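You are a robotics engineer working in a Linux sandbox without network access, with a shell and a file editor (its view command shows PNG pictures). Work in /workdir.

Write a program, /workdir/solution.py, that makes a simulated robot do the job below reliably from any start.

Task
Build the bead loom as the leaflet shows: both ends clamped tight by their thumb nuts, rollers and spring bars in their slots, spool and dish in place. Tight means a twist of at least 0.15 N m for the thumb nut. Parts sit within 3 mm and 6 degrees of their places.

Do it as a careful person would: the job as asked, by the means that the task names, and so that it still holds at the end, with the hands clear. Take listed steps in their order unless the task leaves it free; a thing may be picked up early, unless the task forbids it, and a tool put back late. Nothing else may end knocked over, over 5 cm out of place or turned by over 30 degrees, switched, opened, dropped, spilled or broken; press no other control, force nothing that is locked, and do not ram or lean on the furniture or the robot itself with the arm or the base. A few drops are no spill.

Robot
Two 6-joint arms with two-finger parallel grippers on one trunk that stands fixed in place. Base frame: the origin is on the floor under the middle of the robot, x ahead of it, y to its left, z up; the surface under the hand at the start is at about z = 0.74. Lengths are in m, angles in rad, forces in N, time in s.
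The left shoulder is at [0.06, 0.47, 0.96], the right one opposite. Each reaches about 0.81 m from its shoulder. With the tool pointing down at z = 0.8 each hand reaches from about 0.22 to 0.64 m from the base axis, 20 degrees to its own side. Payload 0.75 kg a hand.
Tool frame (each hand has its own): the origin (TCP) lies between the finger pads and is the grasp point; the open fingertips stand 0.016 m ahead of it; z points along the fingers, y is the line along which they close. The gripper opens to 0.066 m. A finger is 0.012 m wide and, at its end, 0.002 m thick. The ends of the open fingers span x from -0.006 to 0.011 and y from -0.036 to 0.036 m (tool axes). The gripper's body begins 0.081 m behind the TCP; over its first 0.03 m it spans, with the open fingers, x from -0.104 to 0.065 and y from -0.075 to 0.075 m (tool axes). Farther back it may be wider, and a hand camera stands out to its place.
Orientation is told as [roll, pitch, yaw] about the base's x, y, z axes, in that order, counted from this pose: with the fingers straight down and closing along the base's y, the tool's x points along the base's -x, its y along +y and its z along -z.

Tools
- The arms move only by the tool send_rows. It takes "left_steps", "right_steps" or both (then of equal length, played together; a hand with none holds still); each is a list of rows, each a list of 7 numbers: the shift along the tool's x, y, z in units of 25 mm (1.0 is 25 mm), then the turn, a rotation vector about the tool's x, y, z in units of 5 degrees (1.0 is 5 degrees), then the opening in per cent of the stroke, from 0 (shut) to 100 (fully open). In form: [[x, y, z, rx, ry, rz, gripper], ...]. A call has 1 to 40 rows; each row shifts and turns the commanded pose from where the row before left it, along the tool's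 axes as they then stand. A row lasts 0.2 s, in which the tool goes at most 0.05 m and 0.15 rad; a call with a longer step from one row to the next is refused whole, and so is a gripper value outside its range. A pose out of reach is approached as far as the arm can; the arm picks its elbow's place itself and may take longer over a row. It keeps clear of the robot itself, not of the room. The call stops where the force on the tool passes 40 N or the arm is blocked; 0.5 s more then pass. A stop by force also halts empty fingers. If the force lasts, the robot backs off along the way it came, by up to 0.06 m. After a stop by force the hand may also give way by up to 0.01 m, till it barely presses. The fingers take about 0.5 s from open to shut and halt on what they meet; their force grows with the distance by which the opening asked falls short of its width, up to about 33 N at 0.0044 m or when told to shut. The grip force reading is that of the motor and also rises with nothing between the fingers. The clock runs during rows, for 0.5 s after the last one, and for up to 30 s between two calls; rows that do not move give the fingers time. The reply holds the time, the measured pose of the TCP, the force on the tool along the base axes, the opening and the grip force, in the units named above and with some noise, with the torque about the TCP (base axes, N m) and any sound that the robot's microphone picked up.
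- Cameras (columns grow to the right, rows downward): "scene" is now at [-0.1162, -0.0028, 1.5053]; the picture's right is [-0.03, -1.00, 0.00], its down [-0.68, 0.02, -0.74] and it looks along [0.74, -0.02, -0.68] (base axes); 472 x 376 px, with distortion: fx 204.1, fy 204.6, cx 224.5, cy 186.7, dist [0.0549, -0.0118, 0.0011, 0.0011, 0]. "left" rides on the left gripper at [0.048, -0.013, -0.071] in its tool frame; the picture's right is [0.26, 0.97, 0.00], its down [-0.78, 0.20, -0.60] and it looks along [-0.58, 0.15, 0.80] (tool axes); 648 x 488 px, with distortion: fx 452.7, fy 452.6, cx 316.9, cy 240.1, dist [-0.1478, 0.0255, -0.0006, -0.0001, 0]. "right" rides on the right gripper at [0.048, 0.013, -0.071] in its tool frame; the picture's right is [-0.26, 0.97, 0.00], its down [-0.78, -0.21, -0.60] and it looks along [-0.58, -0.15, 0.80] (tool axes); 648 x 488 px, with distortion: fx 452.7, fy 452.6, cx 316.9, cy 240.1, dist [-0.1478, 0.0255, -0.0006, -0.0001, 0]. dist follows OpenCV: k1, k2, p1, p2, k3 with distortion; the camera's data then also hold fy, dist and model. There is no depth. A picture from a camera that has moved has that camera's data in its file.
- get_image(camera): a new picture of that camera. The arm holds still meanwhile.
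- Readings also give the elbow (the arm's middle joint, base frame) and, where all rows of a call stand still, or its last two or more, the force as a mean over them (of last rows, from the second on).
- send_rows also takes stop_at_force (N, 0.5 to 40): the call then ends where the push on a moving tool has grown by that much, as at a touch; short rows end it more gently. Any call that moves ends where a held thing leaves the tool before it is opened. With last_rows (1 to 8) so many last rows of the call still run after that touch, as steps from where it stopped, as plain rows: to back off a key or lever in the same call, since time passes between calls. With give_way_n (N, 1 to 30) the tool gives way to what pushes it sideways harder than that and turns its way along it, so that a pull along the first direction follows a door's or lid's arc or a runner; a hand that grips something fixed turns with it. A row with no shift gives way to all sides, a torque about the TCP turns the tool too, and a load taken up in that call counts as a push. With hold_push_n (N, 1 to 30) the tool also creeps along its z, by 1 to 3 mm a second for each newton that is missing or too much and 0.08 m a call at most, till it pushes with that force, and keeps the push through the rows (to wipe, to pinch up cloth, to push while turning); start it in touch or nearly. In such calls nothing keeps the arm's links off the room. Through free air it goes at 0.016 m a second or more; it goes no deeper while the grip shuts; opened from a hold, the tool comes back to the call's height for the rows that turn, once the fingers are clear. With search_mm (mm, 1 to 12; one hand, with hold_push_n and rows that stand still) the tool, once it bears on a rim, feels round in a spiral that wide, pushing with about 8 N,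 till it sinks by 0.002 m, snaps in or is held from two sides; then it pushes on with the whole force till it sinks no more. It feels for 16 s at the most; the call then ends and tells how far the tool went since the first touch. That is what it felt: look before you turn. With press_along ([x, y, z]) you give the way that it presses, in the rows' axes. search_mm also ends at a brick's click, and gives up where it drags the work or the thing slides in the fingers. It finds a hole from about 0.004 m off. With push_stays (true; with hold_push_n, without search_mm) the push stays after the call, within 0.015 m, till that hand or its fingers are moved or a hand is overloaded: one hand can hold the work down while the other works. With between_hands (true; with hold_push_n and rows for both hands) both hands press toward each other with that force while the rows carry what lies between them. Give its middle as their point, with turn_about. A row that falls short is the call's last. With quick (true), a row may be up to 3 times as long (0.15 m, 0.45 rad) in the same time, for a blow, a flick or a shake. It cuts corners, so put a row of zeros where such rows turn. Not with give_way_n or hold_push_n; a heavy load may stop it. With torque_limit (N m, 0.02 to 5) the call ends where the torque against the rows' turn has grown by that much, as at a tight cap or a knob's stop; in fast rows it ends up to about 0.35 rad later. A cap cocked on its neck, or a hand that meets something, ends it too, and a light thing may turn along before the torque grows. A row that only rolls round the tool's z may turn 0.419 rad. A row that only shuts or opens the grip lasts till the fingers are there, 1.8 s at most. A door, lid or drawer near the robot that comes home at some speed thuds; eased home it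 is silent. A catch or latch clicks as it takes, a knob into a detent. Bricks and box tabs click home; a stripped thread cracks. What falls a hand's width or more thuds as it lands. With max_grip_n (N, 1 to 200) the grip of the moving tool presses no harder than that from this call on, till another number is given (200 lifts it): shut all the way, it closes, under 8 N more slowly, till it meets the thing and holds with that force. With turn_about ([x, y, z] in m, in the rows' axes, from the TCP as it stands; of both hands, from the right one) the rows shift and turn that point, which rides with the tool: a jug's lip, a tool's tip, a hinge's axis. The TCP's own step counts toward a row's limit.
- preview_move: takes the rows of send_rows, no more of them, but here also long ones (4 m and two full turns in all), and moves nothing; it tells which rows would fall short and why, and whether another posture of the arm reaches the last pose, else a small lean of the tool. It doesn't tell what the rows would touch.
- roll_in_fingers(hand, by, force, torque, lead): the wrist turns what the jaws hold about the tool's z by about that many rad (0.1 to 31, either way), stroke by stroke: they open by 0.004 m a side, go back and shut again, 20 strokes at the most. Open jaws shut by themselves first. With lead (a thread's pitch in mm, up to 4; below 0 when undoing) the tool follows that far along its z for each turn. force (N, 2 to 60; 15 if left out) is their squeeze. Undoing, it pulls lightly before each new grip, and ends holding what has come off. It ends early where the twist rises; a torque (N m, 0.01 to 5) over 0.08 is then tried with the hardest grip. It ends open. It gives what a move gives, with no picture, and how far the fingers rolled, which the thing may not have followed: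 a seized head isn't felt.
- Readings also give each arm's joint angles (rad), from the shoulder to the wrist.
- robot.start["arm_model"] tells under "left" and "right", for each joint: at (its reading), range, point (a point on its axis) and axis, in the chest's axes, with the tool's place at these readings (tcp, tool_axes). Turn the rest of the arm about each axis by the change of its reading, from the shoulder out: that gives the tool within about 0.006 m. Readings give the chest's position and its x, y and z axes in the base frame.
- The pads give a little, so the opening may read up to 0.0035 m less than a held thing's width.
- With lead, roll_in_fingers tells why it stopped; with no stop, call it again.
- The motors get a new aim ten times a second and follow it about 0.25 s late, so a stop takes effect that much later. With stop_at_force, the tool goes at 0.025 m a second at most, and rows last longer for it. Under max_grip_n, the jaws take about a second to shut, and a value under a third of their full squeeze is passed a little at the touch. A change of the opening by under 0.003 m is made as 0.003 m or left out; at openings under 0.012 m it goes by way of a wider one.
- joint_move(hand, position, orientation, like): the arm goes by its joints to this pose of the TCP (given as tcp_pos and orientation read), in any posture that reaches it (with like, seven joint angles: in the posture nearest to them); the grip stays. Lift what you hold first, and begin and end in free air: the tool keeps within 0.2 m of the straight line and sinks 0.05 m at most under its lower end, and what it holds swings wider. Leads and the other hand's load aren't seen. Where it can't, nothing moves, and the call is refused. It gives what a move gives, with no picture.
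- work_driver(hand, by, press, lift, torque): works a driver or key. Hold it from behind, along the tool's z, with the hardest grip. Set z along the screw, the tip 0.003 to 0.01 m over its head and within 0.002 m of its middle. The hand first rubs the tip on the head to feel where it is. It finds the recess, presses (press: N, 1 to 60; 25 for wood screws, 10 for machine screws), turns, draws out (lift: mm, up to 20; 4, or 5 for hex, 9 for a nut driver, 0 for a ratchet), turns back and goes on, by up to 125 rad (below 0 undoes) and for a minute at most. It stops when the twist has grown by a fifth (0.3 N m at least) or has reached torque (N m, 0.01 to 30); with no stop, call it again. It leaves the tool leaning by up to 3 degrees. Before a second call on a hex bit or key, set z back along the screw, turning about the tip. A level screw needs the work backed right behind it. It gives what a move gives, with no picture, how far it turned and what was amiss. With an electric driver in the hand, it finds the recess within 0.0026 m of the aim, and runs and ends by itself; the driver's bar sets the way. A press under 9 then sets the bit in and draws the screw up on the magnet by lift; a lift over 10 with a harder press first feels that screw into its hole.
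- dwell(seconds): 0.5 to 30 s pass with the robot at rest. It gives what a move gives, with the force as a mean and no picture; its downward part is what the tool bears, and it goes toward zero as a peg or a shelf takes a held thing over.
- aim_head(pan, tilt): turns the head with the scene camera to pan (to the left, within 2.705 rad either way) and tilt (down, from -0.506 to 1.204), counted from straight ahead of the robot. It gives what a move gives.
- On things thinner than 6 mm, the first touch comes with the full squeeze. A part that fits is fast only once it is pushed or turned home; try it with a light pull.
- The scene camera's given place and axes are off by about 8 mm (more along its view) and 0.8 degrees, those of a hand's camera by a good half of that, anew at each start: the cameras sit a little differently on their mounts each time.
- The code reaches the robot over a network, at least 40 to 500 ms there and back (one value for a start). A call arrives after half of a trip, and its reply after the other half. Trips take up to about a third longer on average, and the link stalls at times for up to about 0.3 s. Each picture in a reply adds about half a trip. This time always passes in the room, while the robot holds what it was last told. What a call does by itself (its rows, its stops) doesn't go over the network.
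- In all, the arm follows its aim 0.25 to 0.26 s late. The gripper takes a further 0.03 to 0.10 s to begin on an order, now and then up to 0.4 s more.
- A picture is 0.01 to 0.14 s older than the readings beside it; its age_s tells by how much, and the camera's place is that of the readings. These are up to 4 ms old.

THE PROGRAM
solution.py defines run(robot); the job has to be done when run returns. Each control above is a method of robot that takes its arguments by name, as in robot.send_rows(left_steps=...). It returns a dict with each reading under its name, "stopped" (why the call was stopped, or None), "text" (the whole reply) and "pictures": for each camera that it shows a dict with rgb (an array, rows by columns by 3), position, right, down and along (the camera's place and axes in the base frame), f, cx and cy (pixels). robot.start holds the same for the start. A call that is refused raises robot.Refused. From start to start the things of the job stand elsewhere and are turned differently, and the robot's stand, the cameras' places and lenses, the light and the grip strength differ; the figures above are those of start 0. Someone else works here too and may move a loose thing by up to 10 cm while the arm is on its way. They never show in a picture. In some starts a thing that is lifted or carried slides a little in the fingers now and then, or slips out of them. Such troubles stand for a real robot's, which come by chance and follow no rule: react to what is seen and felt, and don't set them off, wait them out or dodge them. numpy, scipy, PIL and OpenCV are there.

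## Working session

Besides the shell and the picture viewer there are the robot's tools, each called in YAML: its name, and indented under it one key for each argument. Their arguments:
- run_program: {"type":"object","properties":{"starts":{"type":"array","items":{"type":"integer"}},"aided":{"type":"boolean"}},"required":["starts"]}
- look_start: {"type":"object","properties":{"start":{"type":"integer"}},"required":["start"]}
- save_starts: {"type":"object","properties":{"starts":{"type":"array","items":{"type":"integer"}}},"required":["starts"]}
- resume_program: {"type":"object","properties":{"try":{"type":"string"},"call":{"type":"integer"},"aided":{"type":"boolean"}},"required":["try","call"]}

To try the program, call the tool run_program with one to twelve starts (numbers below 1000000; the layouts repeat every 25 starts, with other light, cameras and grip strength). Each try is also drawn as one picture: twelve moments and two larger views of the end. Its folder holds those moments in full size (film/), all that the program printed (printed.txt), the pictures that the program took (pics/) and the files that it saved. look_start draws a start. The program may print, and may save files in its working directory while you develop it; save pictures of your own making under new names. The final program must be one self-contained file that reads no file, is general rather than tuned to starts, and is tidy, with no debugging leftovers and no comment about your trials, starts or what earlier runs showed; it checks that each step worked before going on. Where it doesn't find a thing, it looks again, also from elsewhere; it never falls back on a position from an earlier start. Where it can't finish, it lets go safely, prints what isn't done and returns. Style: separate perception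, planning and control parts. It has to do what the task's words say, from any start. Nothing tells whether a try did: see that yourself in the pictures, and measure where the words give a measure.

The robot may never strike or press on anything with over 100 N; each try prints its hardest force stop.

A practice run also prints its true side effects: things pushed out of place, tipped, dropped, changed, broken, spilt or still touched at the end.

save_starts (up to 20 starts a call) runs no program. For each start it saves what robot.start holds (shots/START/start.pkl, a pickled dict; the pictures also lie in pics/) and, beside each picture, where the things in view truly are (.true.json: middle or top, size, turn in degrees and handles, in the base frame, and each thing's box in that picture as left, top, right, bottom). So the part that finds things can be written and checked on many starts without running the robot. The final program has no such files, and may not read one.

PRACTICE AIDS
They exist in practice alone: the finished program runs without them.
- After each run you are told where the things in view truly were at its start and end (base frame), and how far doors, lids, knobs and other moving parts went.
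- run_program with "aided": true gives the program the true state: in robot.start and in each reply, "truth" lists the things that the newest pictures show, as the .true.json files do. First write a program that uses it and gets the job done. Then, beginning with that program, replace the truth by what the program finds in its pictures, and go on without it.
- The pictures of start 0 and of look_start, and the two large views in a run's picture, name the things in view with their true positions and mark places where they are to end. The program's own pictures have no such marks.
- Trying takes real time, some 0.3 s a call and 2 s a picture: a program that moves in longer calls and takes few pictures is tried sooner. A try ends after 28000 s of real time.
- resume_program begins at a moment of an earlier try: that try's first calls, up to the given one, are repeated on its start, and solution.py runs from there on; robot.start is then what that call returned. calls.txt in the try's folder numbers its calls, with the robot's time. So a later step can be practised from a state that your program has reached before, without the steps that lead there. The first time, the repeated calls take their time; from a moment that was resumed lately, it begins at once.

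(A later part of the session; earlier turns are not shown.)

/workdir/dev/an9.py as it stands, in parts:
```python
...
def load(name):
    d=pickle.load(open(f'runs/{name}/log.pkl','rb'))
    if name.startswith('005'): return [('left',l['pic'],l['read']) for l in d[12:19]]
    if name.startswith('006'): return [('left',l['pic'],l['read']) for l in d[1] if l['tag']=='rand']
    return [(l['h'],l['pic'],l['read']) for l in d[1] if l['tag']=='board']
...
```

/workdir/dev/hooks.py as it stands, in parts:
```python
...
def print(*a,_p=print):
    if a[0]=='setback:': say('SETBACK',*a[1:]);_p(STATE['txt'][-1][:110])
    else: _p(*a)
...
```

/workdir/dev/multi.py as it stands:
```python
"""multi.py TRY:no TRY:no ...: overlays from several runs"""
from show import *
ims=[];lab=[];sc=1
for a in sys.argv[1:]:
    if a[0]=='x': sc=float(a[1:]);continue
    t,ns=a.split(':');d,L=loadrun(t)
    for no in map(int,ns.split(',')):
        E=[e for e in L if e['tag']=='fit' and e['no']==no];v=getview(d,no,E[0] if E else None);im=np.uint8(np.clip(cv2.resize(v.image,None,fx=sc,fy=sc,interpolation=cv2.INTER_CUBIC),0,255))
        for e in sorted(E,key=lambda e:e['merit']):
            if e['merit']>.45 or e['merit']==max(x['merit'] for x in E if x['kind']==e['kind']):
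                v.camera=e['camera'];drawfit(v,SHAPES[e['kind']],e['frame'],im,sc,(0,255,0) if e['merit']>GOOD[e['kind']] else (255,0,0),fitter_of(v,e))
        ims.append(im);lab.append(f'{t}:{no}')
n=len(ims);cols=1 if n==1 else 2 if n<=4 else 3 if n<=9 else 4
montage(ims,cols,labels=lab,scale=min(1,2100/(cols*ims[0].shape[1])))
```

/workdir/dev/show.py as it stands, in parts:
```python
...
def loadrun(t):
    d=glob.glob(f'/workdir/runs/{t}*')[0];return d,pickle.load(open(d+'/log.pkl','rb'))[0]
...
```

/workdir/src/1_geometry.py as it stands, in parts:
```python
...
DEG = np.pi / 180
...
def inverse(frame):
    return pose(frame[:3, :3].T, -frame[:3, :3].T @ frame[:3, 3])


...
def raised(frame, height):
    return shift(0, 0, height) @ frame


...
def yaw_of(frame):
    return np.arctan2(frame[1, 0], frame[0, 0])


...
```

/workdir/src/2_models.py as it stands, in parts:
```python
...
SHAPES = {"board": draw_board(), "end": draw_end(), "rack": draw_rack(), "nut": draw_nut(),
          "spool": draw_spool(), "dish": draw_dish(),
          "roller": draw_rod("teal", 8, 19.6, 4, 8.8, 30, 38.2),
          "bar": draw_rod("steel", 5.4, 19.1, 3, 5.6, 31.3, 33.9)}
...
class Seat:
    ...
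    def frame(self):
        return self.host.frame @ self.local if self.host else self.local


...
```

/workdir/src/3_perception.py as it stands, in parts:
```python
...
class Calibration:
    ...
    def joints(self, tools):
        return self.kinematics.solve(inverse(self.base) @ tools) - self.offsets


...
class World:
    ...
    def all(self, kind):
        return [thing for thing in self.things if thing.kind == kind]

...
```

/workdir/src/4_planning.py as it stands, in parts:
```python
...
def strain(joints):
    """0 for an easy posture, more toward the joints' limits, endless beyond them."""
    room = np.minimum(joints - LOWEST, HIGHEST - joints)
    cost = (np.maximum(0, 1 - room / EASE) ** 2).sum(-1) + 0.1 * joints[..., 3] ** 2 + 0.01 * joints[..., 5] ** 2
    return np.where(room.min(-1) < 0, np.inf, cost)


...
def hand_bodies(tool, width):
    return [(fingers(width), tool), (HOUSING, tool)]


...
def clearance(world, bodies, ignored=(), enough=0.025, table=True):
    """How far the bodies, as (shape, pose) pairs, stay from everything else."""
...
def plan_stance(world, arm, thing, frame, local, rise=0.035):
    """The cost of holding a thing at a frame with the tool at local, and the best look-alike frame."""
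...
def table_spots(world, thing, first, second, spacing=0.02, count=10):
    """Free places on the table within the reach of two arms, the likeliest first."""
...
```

View /tmp/m.png

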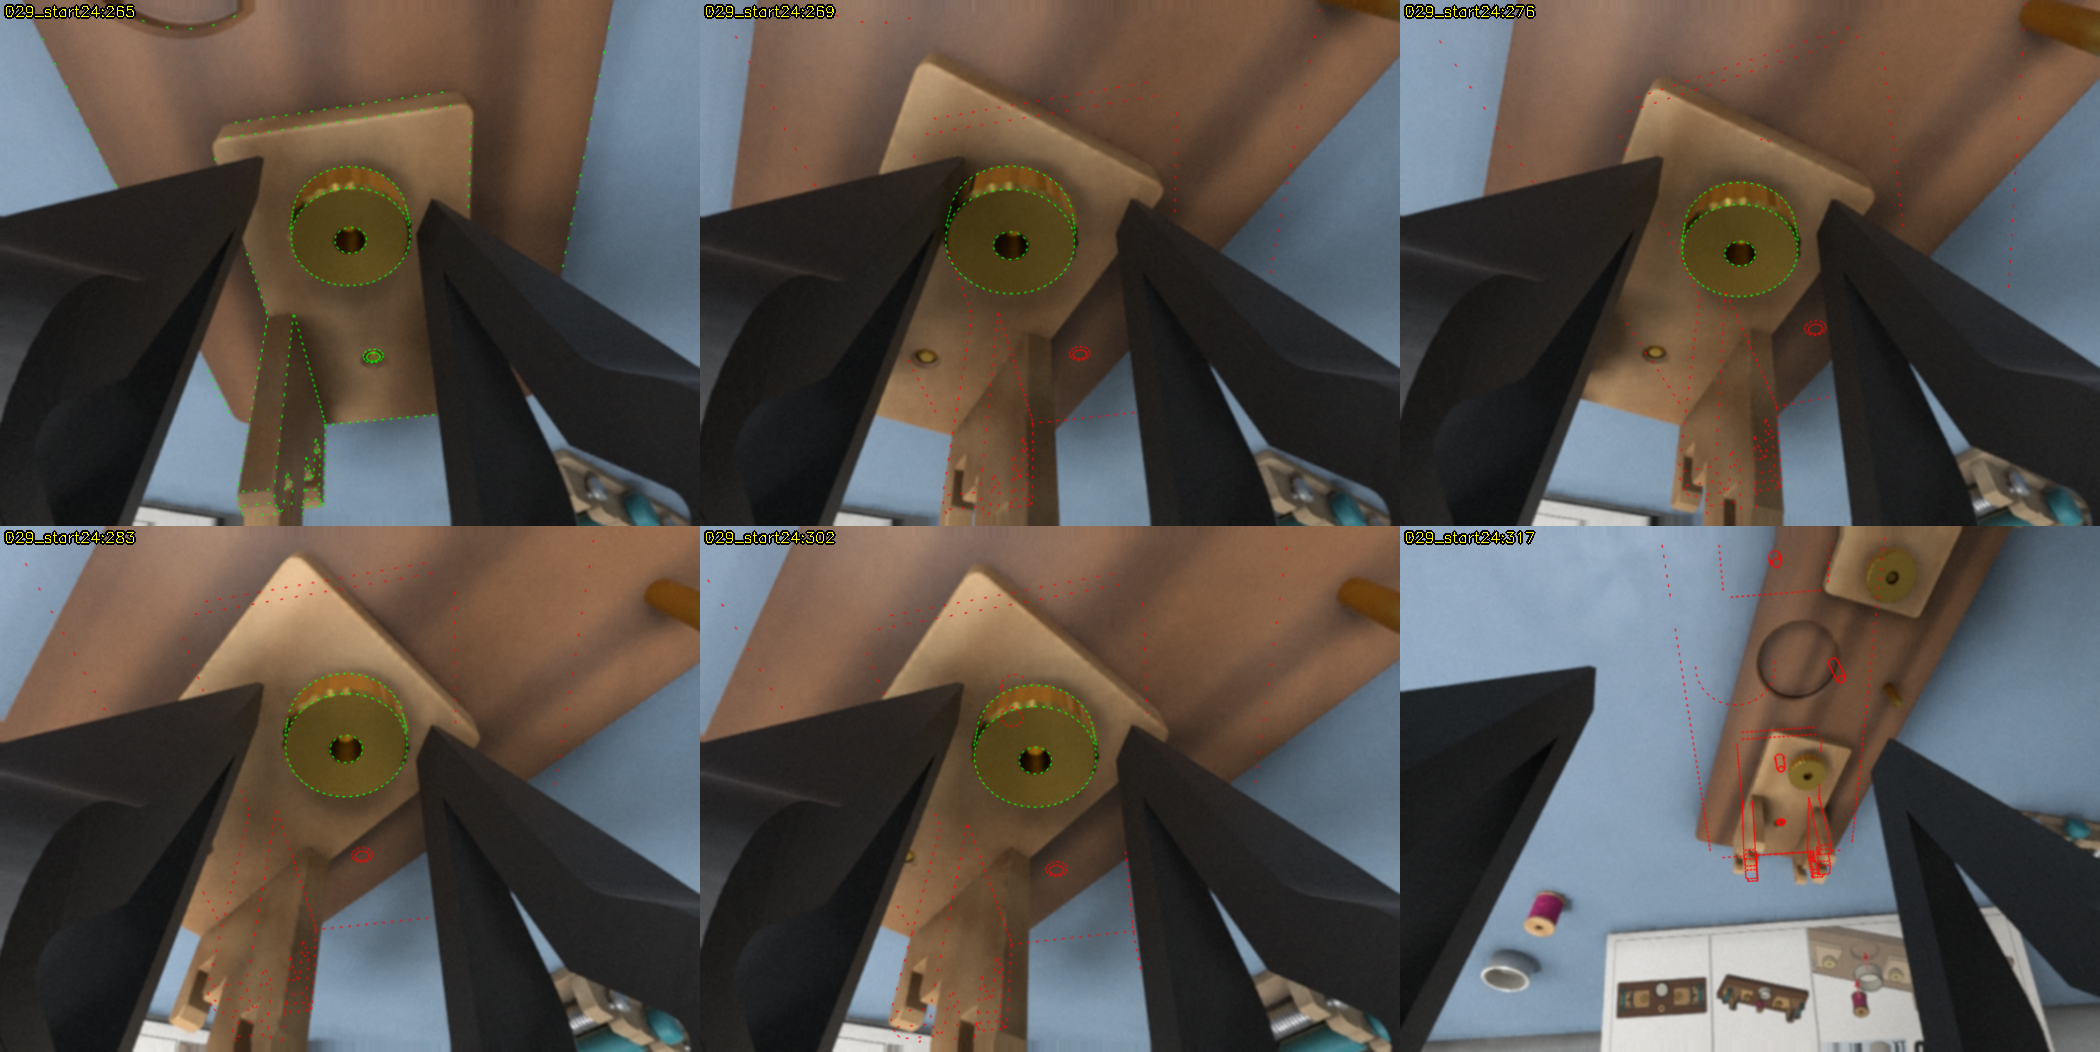

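```bash
cd /workdir && awk '$1>=412 && $1<=435' runs/029_start18/log.txt | grep -v " go " | cut -c1-150; echo; awk '$1>=222 && $1<=236' runs/029_start18/log.txt | grep -v " go " | cut -c1-150; echo;  awk '$1>=392 && $1<=414' runs/029_start22/log.txt | grep -v " go " | cut -c1-150; for s in 18 19 20 21 22 24 38; do echo "== $s"; grep -E "TIGHTEN|nut held|grip 37.7" runs/029_start$s/log.txt | sed 's/\[/ /;s/\]/ /' | awk '$3=="TIGHTEN"{printf "\nT "; on=1} $3=="grip"{g=$1} $3=="fit" && on && $1==g+1 {printf "%.1f ", $13+3}'; echo; done
```

```text
412 947s   ratchet (3, 1, 0.0327) twist 0.04 w24.8 29.1 [481.32 104.87 792.87]
413 954s   ratchet (3, 1, 0.0327) twist 0.03 w24.8 29.1 [480.91 103.56 794.49]
414 961s   ratchet (3, 1, 0.0327) twist 0.06 w24.8 29.0 [480.91 103.37 794.37]
415 963s   grip 37.7 -> 38.0 0.1 [480.91 103.47 794.27]
416 963s   fit 416 loom01  m0.67 e0.68 p0.91 s0.23 [ 4.85 -0.72 -0.11  0.15 -0.35  0.73]
416 963s   fit 416 nut held m0.83 e0.83 p0.87 s1.00 [ 0.36  0.44 -2.86 -0.62  1.   -0.  ]
420 975s   ratchet (3, 1, 0.0327) twist 0.26 w24.8 29.2 [485.32 106.2  790.16]
421 984s send_rows {'max_grip_n': 28, 'turn_about': [0.0032, 0.0, 0.0]} stopped: stopped in row 37 (left hand): the held thing left the tool; the comm
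421 984s SETBACK the left arm was stopped: stopped in row 37 (left hand): the held thing left the tool; the commanded pose is now the measured one
421 984s RECOVER
423 986s   grip 10.0 -> 10.0 0.0 [480.37  99.09 792.34]
425 989s joint_move {'hand': 'left'} stopped: None 
425 989s CHECKPOINT
425 989s TIGHTEN nut[481.8 103.6 769.8]
427 991s   fit 427 loom01  m0.09 e0.09 p0.77 s0.43 [ 2.27 -3.86  0.07 -0.09  0.   -0.25]
427 991s   fit 427 loom01  m0.28 e0.28 p0.90 s0.47 [-10.52  -9.49   0.26   0.08  -0.18  -5.12]
427 991s SETBACK the board isn't where it was
427 991s RECOVER
429 996s   grip 66.0 -> 65.6 0.1 [478.53  91.87 857.53]
431 998s joint_move {'hand': 'left'} stopped: None 
431 998s CHECKPOINT
431 998s SEARCH 
433 1001s   fit 433 loom01  m0.76 e0.76 p0.78 s0.82 [-0.17  5.34  0.54 -0.06  0.11 28.24]
433 1001s   fit 433 loom01  m0.80 e0.80 p0.73 s0.82 [0.05 0.01 0.13 0.   0.   0.  ]
433 1001s CHECKPOINT
433 1001s SLIDE_BOARD right end[352.1  23.7 760.9]  
433 1001s TAKE right end[352.1  23.7 760.9] 

225 429s   ratchet (3, 1, 0.0327) twist 0.02 w24.8 29.5 [353.43  76.9  793.19]
226 437s   ratchet (3, 1, 0.0327) twist 0.01 w24.4 28.8 [355.01  75.48 793.22]
227 444s   ratchet (3, 1, 0.0327) twist 0.02 w24.8 29.2 [353.63  76.1  793.29]
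228 452s   ratchet (3, 1, 0.0327) twist 0.0 w0.0 22.7 [360.74  78.78 794.05]
229 454s   grip 37.7 -> 38.0 0.1 [365.69  83.11 793.95]
231 457s joint_move {'hand': 'left'} stopped: None 
233 458s   fit 233 loom01  m0.81 e0.81 p0.92 s0.59 [ -7.92 -14.86   0.37  -0.24  -0.03  -2.28]
233 458s CONFIRM left nut[339.7  61.6 769.9]
235 461s   fit 235 loom01  m0.81 e0.81 p0.92 s0.67 [-0.57  0.15  0.77 -0.17 -0.03 -0.03]
235 461s   fit 235 nut  m0.86 e0.86 p0.89 s1.00 [ 0.68  0.22  0.32  2.   -3.   -0.08]
235 461s SETBACK the nut doesn't get tight
235 461s RECOVER

392 948s   ratchet (3, 1, 0.0327) twist 0.14 w25.0 19.6 [493.37 100.98 794.13]
393 949s   grip 37.7 -> 37.9 0.0 [493.38 100.37 794.24]
394 949s   fit 394 loom01  m0.70 e0.72 p0.89 s0.22 [ 2.24  0.85  0.59 -0.03 -0.05  0.11]
394 949s   fit 394 nut held m0.75 e0.75 p0.91 s1.00 [-0.12  0.55 -3.62 -0.67  0.92 -0.  ]
395 958s   ratchet (1, 15, 0.0327) twist 0.1 w25.0 20.6 [493.99  99.97 793.24]
396 967s   ratchet (1, 15, 0.0327) twist 0.16 w24.9 19.6 [493.79 100.38 792.25]
397 968s   grip 37.7 -> 37.9 0.0 [494.3   99.17 795.54]
398 968s   fit 398 loom01  m0.70 e0.71 p0.88 s0.22 [ 0.21 -0.69  0.46 -0.   -0.1  -0.25]
398 968s   fit 398 nut held m0.77 e0.77 p0.91 s1.00 [-0.13  0.72 -3.7  -0.25  1.01 -0.  ]
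399 977s   ratchet (1, 15, 0.0327) twist 0.18 w25.0 20.1 [494.68 100.48 794.12]
400 986s   ratchet (1, 15, 0.0327) twist 0.18 w25.0 19.8 [492.87 100.95 791.67]
401 987s   grip 37.7 -> 37.9 0.1 [492.39  99.75 791.99]
402 987s   fit 402 loom01  m0.68 e0.72 p0.90 s0.19 [-0.03  0.09  0.39  0.05 -0.05 -0.02]
402 987s   fit 402 nut held m0.82 e0.82 p0.91 s1.00 [-0.21  0.63 -3.47 -0.54  0.97  0.  ]
403 996s   ratchet (1, 15, 0.0327) twist 0.2 w24.9 19.7 [493.08 100.48 791.15]
404 1005s   ratchet (1, 15, 0.0327) twist 0.17 w24.9 20.0 [492.54 103.37 789.55]
405 1006s   grip 37.7 -> 37.9 0.1 [491.27 101.17 790.07]
406 1006s   fit 406 loom01  m0.67 e0.71 p0.90 s0.19 [-2.46  3.44  0.34  0.11 -0.06 -1.76]
406 1006s   fit 406 nut held m0.76 e0.76 p0.92 s1.00 [-0.25  0.73 -3.39 -0.52  1.05  0.  ]
407 1013s send_rows {'max_grip_n': 28, 'turn_about': [0.0032, 0.0, 0.0]} stopped: stopped in row 23 (left hand): the held thing left the tool; the com
407 1013s SETBACK the left arm was stopped: stopped in row 23 (left hand): the held thing left the tool; the commanded pose is now the measured one
407 1013s RECOVER
409 1015s   grip 10.0 -> 10.0 0.0 [482.1   95.44 789.92]
411 1019s joint_move {'hand': 'left'} stopped: None 
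411 1019s CHECKPOINT
411 1019s TIGHTEN nut[488.2 103.2 770. ]
413 1020s   fit 413 loom01  m0.79 e0.79 p0.89 s0.46 [ 8.17  4.68  0.86 -0.13  0.05 -0.64]
== 18

T 6.0 5.0 4.7 6.4 3.7 
T 2.8 1.3 0.3 -0.4 -0.4 -0.3 0.4 -0.5 -0.7 -0.6 -0.7 
T 6.9 3.9 3.0 0.8 0.1 
T 
T -0.0 0.0 -0.0 -0.0 
== 19

T 6.4 5.2 2.2 0.5 -0.3 -1.2 -0.5 
T 6.0 4.8 4.1 3.7 3.3 3.0 2.5 2.7 2.2 1.5 1.4 1.1 1.2 0.8 0.2 0.1 -0.4 -0.3 -0.6 -1.1 -1.2 
== 20

T 6.4 6.4 5.4 5.3 4.5 2.8 1.5 0.1 0.0 -0.2 -0.3 
T 5.4 4.4 2.9 1.4 0.1 0.3 0.3 
== 21

T 6.1 4.1 3.8 3.4 2.1 0.9 -0.2 -0.3 -0.5 
T 5.9 5.8 4.8 4.7 3.1 1.5 0.2 0.2 -0.0 0.0 0.0 0.3 0.2 
== 22

T 6.2 4.4 2.7 1.4 0.1 0.0 -0.2 0.1 -0.1 -0.2 
T 5.3 4.8 5.8 5.3 3.1 1.9 0.7 -0.6 -0.7 -0.5 -0.4 
T -1.1 -0.5 -1.0 -0.6 -0.6 -0.0 0.0 -0.2 -0.6 -0.6 -0.5 -0.6 
== 24

T 6.0 4.1 3.4 0.8 -0.3 -1.1 -0.3 -0.3 -0.4 
T 7.8 5.0 8.3 4.4 4.5 4.5 4.2 4.0 3.4 3.1 2.6 
== 38

T 5.6 4.5 3.3 0.6 -0.5 -0.8 -0.4 -1.0 
T 5.6 3.8 2.8 2.6 1.8 0.7 -0.4 -0.3 -0.7 -1.1 -1.1 -1.6 -1.6 -1.1 -1.4 
```

```bash
cd /workdir && awk '$1>=40 && $1<=112' runs/029_start23/log.txt | grep -v " go " | cut -c1-150 | head -90
```

```text
40 90s   fit 40 board  m0.96 e0.96 p0.93 s0.64 [-0.22 -0.08 -0.27 -0.36 -0.03 -0.06]
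40 90s   cal [2.4 1.5 1.4 1.1 0.5 1.3 1.3 1.  1.9 2.1 0.4 1.5 1.6]
42 93s   fit 42 board  m0.95 e0.95 p0.85 s0.81 [ 0.24  0.1   0.15  0.35  0.05 -0.  ]
42 93s   cal [2.4 1.5 1.4 1.1 0.5 1.3 1.3 1.  1.9 2.2 0.4 1.4 2.1 1.5]
44 100s   fit 44 end  m0.80 e0.80 p0.86 s0.94 [ -1.79   9.5   -0.89   0.24  -0.19 -89.26]
44 100s   fit 44 end  m0.26 e0.26 p0.73 s0.80 [ 0.16  0.27 -0.09 -0.21 -0.02 -0.06]
44 100s   fit 44 spool  m0.87 e0.87 p0.66 s1.00 [10.59  3.83 -0.48  0.05  0.02 -0.  ]
44 100s   fit 44 dish  m0.91 e0.91 p0.75 s1.00 [-3.1   0.19 -0.05  0.11 -0.11  0.  ]
44 100s   fit 44 nut  m0.82 e0.91 p0.54 s1.00 [-0.89 -0.64  0.3   0.29 -0.37 -0.  ]
44 100s   fit 44 nut  m0.82 e0.93 p0.53 s1.00 [-0.22  0.09 -0.11  0.08 -0.2  -0.  ]
44 100s   fit 44 roller  m0.00 e0.00 p0.00 s0.00 [0. 0. 0. 0. 0. 0.]
46 104s   fit 46 roller  m0.00 e0.00 p0.00 s0.00 [0. 0. 0. 0. 0. 0.]
48 106s   fit 48 roller  m0.00 e0.00 p0.00 s0.00 [0. 0. 0. 0. 0. 0.]
50 109s   fit 50 end  m0.79 e0.79 p0.79 s1.00 [-0.94  0.02  0.34 -0.09 -0.15 -0.01]
50 109s   cal [2.4 1.5 1.4 1.1 0.5 1.3 1.3 1.  1.9 2.  0.5 1.6 2.  1.8 0.9]
52 116s   fit 52 end  m0.88 e0.88 p0.89 s0.90 [ 0.26  0.   -0.19  0.1  -0.14  0.02]
52 116s   cal [2.4 1.5 1.4 1.1 0.5 1.3 1.3 1.  1.9 1.8 0.7 1.6 2.  2.  0.8 1.1]
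52 116s   fit 44 roller  m0.00 e0.00 p0.00 s0.00 [0. 0. 0. 0. 0. 0.]
52 116s   fit 46 roller  m0.00 e0.00 p0.00 s0.00 [0. 0. 0. 0. 0. 0.]
52 116s   fit 48 roller  m0.00 e0.00 p0.00 s0.00 [0. 0. 0. 0. 0. 0.]
52 116s CHECKPOINT
52 116s CARRY_OUT left end[445.6 287.  740. ]->end[293.4  72.7 760. ] cost 1.4 lean 0
52 116s TAKE left end[445.6 287.  740. ] 
55 123s   fit 55 end  m0.89 e0.89 p0.88 s0.93 [-2.23 -2.59 -0.13 -0.16  0.03 -0.44]
60 131s   grip 0.0 -> 57.3 22.9 [432.71 313.22 758.36]
60 131s LIFT left end[443.3 284.4 739.9]
61 133s BRING left end[293.4  72.7 760. ]
63 139s   fit 63 end held m0.75 e0.75 p0.90 s0.65 [ 0.29 -0.25 -0.67  0.18 -0.58  0.32]
63 139s   fit 63 board  m0.57 e1.00 p0.92 s0.05 [ 0.23  0.6  -0.48  0.03 -0.02 -0.1 ]
63 139s   fit 63 board  m0.57 e1.00 p0.92 s0.05 [ 0.32  0.6  -0.5   0.04  0.02 -0.1 ]
63 139s SETBACK the board isn't where it was
63 139s RECOVER
65 142s joint_move {'hand': 'left'} stopped: None 
65 142s SEARCH 
67 144s   fit 67 roller  m0.00 e0.00 p0.00 s0.00 [0. 0. 0. 0. 0. 0.]
69 148s   fit 69 board  m0.86 e0.92 p0.87 s0.38 [ -94.64   -3.87    0.31    0.16   -0.12 -179.16]
69 148s   fit 69 board  m0.70 e0.72 p0.95 s0.45 [ 1.11 -0.11 -0.41  0.01  0.15 -0.09]
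69 148s   fit 69 roller  m0.00 e0.00 p0.00 s0.00 [0. 0. 0. 0. 0. 0.]
69 148s   fit 69 board  m0.86 e0.92 p0.87 s0.38 [ -94.64   -3.87    0.31    0.16   -0.12 -179.16]
69 148s   fit 69 board  m0.70 e0.72 p0.95 s0.45 [ 1.11 -0.11 -0.41  0.01  0.15 -0.09]
71 154s   fit 71 roller  m0.00 e0.00 p0.00 s0.00 [0. 0. 0. 0. 0. 0.]
73 158s   fit 73 roller  m0.00 e0.00 p0.00 s0.00 [0. 0. 0. 0. 0. 0.]
75 161s   fit 75 roller  m0.44 e0.71 p0.41 s0.24 [-1.43 -3.96 -0.52  0.    0.03 -1.85]
77 165s   fit 77 roller  m0.00 e0.00 p0.00 s0.00 [0. 0. 0. 0. 0. 0.]
79 169s   fit 79 roller  m0.00 e0.00 p0.00 s0.00 [0. 0. 0. 0. 0. 0.]
81 175s   fit 81 roller  m0.00 e0.00 p0.00 s0.00 [0. 0. 0. 0. 0. 0.]
83 179s   fit 83 roller  m0.00 e0.00 p0.00 s0.00 [0. 0. 0. 0. 0. 0.]
85 183s   fit 85 roller  m0.00 e0.00 p0.00 s0.00 [0. 0. 0. 0. 0. 0.]
87 188s   fit 87 roller  m0.00 e0.00 p0.00 s0.00 [0. 0. 0. 0. 0. 0.]
90 197s   fit 90 board  m0.47 e0.64 p0.72 s0.15 [-19.13  32.65   0.14   0.12   0.     0.85]
90 197s   fit 90 board  m0.34 e0.43 p0.71 s0.21 [-2.1  -0.01 -0.08 -0.03 -0.01 -0.01]
90 197s   fit 90 roller  m0.00 e0.00 p0.00 s0.00 [0. 0. 0. 0. 0. 0.]
90 197s   fit 90 board  m0.47 e0.64 p0.72 s0.15 [-19.13  32.65   0.14   0.12   0.     0.85]
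90 197s   fit 90 board  m0.34 e0.43 p0.71 s0.21 [-2.1  -0.01 -0.08 -0.03 -0.01 -0.01]
92 202s   fit 92 roller  m0.00 e0.00 p0.00 s0.00 [0. 0. 0. 0. 0. 0.]
94 206s   fit 94 roller  m0.00 e0.00 p0.00 s0.00 [0. 0. 0. 0. 0. 0.]
96 210s   fit 96 roller  m0.00 e0.00 p0.00 s0.00 [0. 0. 0. 0. 0. 0.]
98 212s   fit 98 roller  m0.00 e0.00 p0.00 s0.00 [0. 0. 0. 0. 0. 0.]
100 218s   fit 100 board  m0.83 e0.96 p0.94 s0.28 [-97.48  -0.61   0.02  -0.36  -0.12   0.75]
100 218s   fit 100 board  m0.83 e0.96 p0.86 s0.28 [ 0.01 -0.    0.08 -0.12 -0.04 -0.04]
100 218s   fit 100 roller  m0.00 e0.00 p0.00 s0.00 [0. 0. 0. 0. 0. 0.]
100 218s   fit 100 board  m0.83 e0.96 p0.94 s0.28 [-97.48  -0.61   0.02  -0.36  -0.12   0.75]
100 218s   fit 100 board  m0.83 e0.96 p0.86 s0.28 [ 0.01 -0.    0.08 -0.12 -0.04 -0.04]
100 218s SETBACK a board can't be found
100 218s RECOVER
102 221s joint_move {'hand': 'left'} stopped: None 
102 221s SEARCH 
105 230s   fit 105 roller  m0.00 e0.00 p0.00 s0.00 [0. 0. 0. 0. 0. 0.]
107 235s   fit 107 roller  m0.00 e0.00 p0.00 s0.00 [0. 0. 0. 0. 0. 0.]
109 238s   fit 109 roller  m0.36 e0.79 p0.24 s0.31 [ 2.09 -1.16  0.26  0.    0.   -1.46]
111 241s   fit 111 board  m0.47 e0.55 p0.88 s0.26 [-81.45   3.93   0.16  -0.24  -0.24   0.67]
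111 241s   fit 111 board  m0.48 e0.56 p0.81 s0.26 [ 0.01 -0.11  0.11 -0.14 -0.12 -0.04]
111 241s   fit 111 roller  m0.07 e0.56 p0.00 s0.09 [-1.64 -0.72 -0.4  -0.01 -0.08  0.76]
111 241s   fit 111 board  m0.47 e0.55 p0.88 s0.26 [-81.45   3.93   0.16  -0.24  -0.24   0.67]
111 241s   fit 111 board  m0.48 e0.56 p0.81 s0.26 [ 0.01 -0.11  0.11 -0.14 -0.12 -0.04]
```

```bash
cd /workdir && awk '$1>=112' runs/029_start23/log.txt | grep -v " go \|roller" | cut -c1-150 | tail -64; echo; awk '$1>=432 && $1<=450' runs/029_start19/log.txt | grep -v " go " | cut -c1-150;  echo; awk '$1>=408 && $1<=425' runs/029_start21/log.txt | grep -v " go " | cut -c1-150
```

```text
149 327s RECOVER
151 331s joint_move {'hand': 'left'} stopped: None 
151 331s SEARCH 
161 363s   fit 161 board  m0.52 e0.53 p0.89 s0.46 [  79.68    2.85   -0.82    0.64   -0.11 -178.83]
161 363s   fit 161 board  m0.58 e0.62 p0.84 s0.38 [ 0.33 -0.38 -0.29  0.12  0.13 -0.2 ]
161 363s   fit 161 board  m0.52 e0.53 p0.89 s0.46 [  79.68    2.85   -0.82    0.64   -0.11 -178.83]
161 363s   fit 161 board  m0.58 e0.62 p0.84 s0.38 [ 0.33 -0.38 -0.29  0.12  0.13 -0.2 ]
167 379s   fit 167 board  m0.88 e0.90 p0.87 s0.45 [ -97.23   -2.18   -0.76    0.44    0.28 -179.13]
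167 379s   fit 167 board  m0.83 e0.86 p0.86 s0.44 [ 0.24 -0.04 -0.15  0.01  0.01 -0.02]
167 379s   fit 167 board  m0.88 e0.90 p0.87 s0.45 [ -97.23   -2.18   -0.76    0.44    0.28 -179.13]
167 379s   fit 167 board  m0.83 e0.86 p0.86 s0.44 [ 0.24 -0.04 -0.15  0.01  0.01 -0.02]
173 393s   fit 173 board  m0.33 e0.34 p0.85 s0.41 [-53.49  -4.41   0.4   -0.12  -0.53  -4.45]
173 393s   fit 173 board  m0.35 e0.39 p0.83 s0.34 [ 0.34 -0.9   0.08 -0.03 -0.04  0.38]
173 393s   fit 173 board  m0.33 e0.34 p0.85 s0.41 [-53.49  -4.41   0.4   -0.12  -0.53  -4.45]
173 393s   fit 173 board  m0.35 e0.39 p0.83 s0.34 [ 0.34 -0.9   0.08 -0.03 -0.04  0.38]
176 402s   fit 176 board  m0.60 e0.84 p0.82 s0.13 [56.72 44.26  0.01  0.   -0.01  0.99]
176 402s   fit 176 board  m0.38 e0.47 p0.78 s0.21 [-0.5  -0.01  0.    0.   -0.   -0.  ]
176 402s   fit 176 board  m0.60 e0.84 p0.82 s0.13 [56.72 44.26  0.01  0.   -0.01  0.99]
176 402s   fit 176 board  m0.38 e0.47 p0.78 s0.21 [-0.5  -0.01  0.    0.   -0.   -0.  ]
180 409s   fit 180 board  m0.55 e0.81 p0.89 s0.10 [34.34 31.24  0.14  0.2   0.04  0.94]
180 409s   fit 180 board  m0.50 e0.70 p0.88 s0.13 [ 0.18 -0.38  0.28 -0.02  0.29  0.44]
180 409s   fit 180 board  m0.55 e0.81 p0.89 s0.10 [34.34 31.24  0.14  0.2   0.04  0.94]
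180 409s   fit 180 board  m0.50 e0.70 p0.88 s0.13 [ 0.18 -0.38  0.28 -0.02  0.29  0.44]
182 414s   fit 182 board  m0.36 e0.52 p0.60 s0.13 [ 1.14 25.09  0.33  0.17  0.    0.91]
182 414s   fit 182 board  m0.21 e0.33 p0.46 s0.19 [-0.13 -0.01 -0.   -0.   -0.    0.01]
182 414s   fit 182 board  m0.36 e0.52 p0.60 s0.13 [ 1.14 25.09  0.33  0.17  0.    0.91]
182 414s   fit 182 board  m0.21 e0.33 p0.46 s0.19 [-0.13 -0.01 -0.   -0.   -0.    0.01]
186 423s   fit 186 board  m0.89 e0.90 p0.87 s0.48 [ -77.57    3.77    0.16   -0.05    0.09 -179.16]
186 423s   fit 186 board  m0.71 e0.71 p0.83 s0.56 [ 0.09  0.63 -0.35  0.02 -0.15 -0.27]
186 423s BRING left end[445. 225. 740.]
189 432s   fit 189 end held m0.83 e0.83 p0.88 s0.65 [-0.27 -0.02  0.34  0.03  0.42  0.04]
191 434s   fit 191 end held m0.83 e0.83 p0.88 s0.65 [ 0.01 -0.    0.01 -0.01  0.02 -0.01]
191 434s INSERT left end[445. 225. 740.] 
194 438s RELEASE left end[446.7 224.5 740.7]
196 440s   grip 66.0 -> 66.0 0.0 [421.36 239.08 758.64]
197 443s CHECKPOINT
197 443s CARRY_OUT left end[445. 225. 740.]->end[293.6  73.9 760.2] cost 1.4 lean 0
197 443s TAKE left end[445. 225. 740.] 
199 444s   fit 199 end  m0.84 e0.84 p0.75 s0.97 [ 2.37 -1.16  0.4  -0.08  0.   -0.65]
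206 455s   grip 0.0 -> 57.3 22.9 [420.11 239.59 758.05]
206 455s LIFT left end[447.4 223.8 740.4]
207 456s BRING left end[293.6  73.9 760.2]
209 464s   fit 209 end held m0.74 e0.74 p0.90 s0.61 [-0.64 -0.07 -0.82  0.22 -0.52 -0.07]
209 464s   fit 209 board  m0.59 e0.98 p0.96 s0.07 [ 0.33 -0.91 -0.37 -0.06  0.09 -0.1 ]
209 464s   fit 209 board  m0.59 e0.97 p0.96 s0.07 [ 0.28 -0.91 -0.43 -0.2   0.14 -0.11]
209 464s SETBACK the board isn't where it was
209 464s RECOVER
211 468s joint_move {'hand': 'left'} stopped: None 
211 468s SEARCH 
221 490s   fit 221 board  m0.91 e0.97 p0.57 s0.54 [  -3.39   -1.97    1.02   -0.14    0.05 -179.05]
221 490s   fit 221 board  m0.70 e0.73 p0.58 s0.54 [-0.06  0.14  0.18  0.02 -0.06  0.03]
221 490s BRING left end[400. 210. 740.]
221 490s SETBACK no room to put the end down
221 490s RECOVER
223 494s joint_move {'hand': 'left'} stopped: None 
223 494s BRING left end[400. 210. 740.]
223 494s SETBACK no room to put the end down
223 494s RECOVER
225 496s joint_move {'hand': 'left'} stopped: None 
225 496s BRING left end[400. 210. 740.]
225 496s SETBACK no room to put the end down
226 500s RELEASE left end[368.2 370.2 821.5]
228 502s   grip 66.0 -> 66.0 0.1 [388.27 368.66 850.98]
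231 512s finished

433 1065s   fit 433 bar held m0.57 e0.57 p0.87 s0.76 [-0.14  0.03  0.28 -0.   -0.32  0.1 ]
433 1065s INSERT left bar[365.9   2.5 816.4] 
437 1070s RELEASE left bar[367.2   2.9 815.6]
439 1072s   grip 19.8 -> 19.5 0.0 [368.59   2.93 828.09]
440 1074s CONFIRM left bar[365.9   2.5 816.4]
442 1075s   fit 442 end  m0.71 e0.71 p0.89 s0.85 [ 0.08  0.04  0.06 -0.13 -0.21 -0.05]
442 1075s   fit 442 bar  m0.78 e0.78 p0.70 s0.88 [ 1.37 -0.01 -1.49  0.2  -1.26 -0.18]
442 1075s CHECKPOINT
442 1075s CARRY_OUT right spool[594.9 -58.4 739.7]->spool[312.9 107.6 760. ] cost 0.9 lean 28
442 1075s TAKE right spool[594.9 -58.4 739.7] 
445 1084s   fit 445 spool  m0.89 e0.89 p0.82 s1.00 [ 9.26 15.31  0.28  0.49 -0.62 -0.  ]
445 1084s SETBACK no room to grip the spool
445 1084s RECOVER
447 1086s   grip 66.0 -> 65.9 0.1 [568.08 -89.87 804.4 ]
449 1089s joint_move {'hand': 'right'} stopped: None 
449 1089s CHECKPOINT
449 1089s CARRY_OUT right spool[604.1 -43.1 740.3]->spool[312.9 107.6 760. ] cost 1.0 lean 35
449 1089s TAKE right spool[604.1 -43.1 740.3] 

410 955s RELEASE left roller[272.9 -43.6 789.8]
412 958s   grip 25.0 -> 24.4 0.1 [273.93 -48.01 802.57]
413 959s CONFIRM left roller[272.8 -43.6 790. ]
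415 961s   fit 415 end  m0.83 e0.83 p0.81 s0.88 [ 0.63 -1.45  0.34 -0.28  0.05  0.18]
415 961s   fit 415 roller  m0.78 e0.88 p0.53 s0.71 [ 0.85  0.13 -1.54 -1.8  -1.34 -0.6 ]
415 961s CHECKPOINT
415 961s CARRY_OUT left bar[616.9 276.  754.8]->bar[299.2 -25.8 815.9] cost 0.9 lean 8
415 961s TAKE left bar[616.9 276.  754.8] 
417 967s   fit 417 bar  m0.56 e0.56 p0.65 s0.68 [ 3.24 10.91 -2.19 -0.01  0.64  0.25]
417 967s SETBACK no room to grip the bar
417 967s RECOVER
419 970s   grip 66.0 -> 66.0 0.1 [599.89 267.94 839.68]
421 972s joint_move {'hand': 'left'} stopped: None 
421 972s CHECKPOINT
421 972s CARRY_OUT left bar[616.6 199.9 755.1]->bar[299.2 -25.8 815.9] cost 1.4 lean 15
421 972s TAKE left bar[616.6 199.9 755.1] 
423 974s   fit 423 bar  m0.62 e0.62 p0.82 s0.59 [ 3.65 10.56 -0.68  0.    0.23 -0.54]
```

```bash
cd /workdir/dev && cat >> show.py <<'E'
E
cat > ck.py <<'E'
from show import *
import io,zlib
def loadck(t,n):
    d=glob.glob(f'/workdir/runs/{t}*')[0];data=pickle.load(open(d+'/log.pkl','rb'))[1][n]
    u=pickle.Unpickler(io.BytesIO(zlib.decompress(data)))
    u.persistent_load=lambda k:None if k=='robot' or k.startswith('view:') else globals()[k[6:]] if k.startswith('class:') else SHAPES[k]
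    return u.load()
E
cat > /tmp/t.py <<'E'
from ck import *
b=loadck('029_start23',197);W=b.world
for t in W.things: print(t.kind,t.frame[:3,3]*1e3,yaw_of(t.frame)/DEG)
d,L=loadrun('029_start23');e=[e for e in L if e['tag']=='fit' and e['no']==209 and e['kind']=='end'][0]
arm=b.arms[0];end=[t for t in W.all('end') if t.frame[1,3]>0][0];arm.held=end;arm.hold=inverse(e['tool'])@e['frame'];end.frame=raised(e['frame'],.05)
sp=list(table_spots(W,end,arm,arm));print(len(sp))
for s in sp:
    tools=(s.frame@inverse(arm.hold))[None];print(s.frame[:2,3],round(yaw_of(s.frame)/DEG),strain(arm.calibration.joints(tools)),clearance(W,hand_bodies(tools[0],.066),[end]),plan_stance(W,arm,end,s.frame,inverse(arm.hold))[0])
print((W.clutter.distances[::3,::3][:22,20:42]*100).round().astype(int))
E
PYTHONPATH=. python /tmp/t.py; python multi.py 029_start23:63,209,69,221
```

```text
Traceback (most recent call last):
  File "/tmp/t.py", line 1, in <module>
    from ck import *
  File "/workdir/dev/ck.py", line 1, in <module>
    from show import *
  File "/workdir/dev/show.py", line 2, in <module>
    from lib import *
  File "/workdir/dev/lib.py", line 3, in <module>
    from mont import montage
  File "/workdir/dev/mont.py", line 1, in <module>
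    import cv2,numpy as np
ModuleNotFoundError: No module named 'cv2'
```

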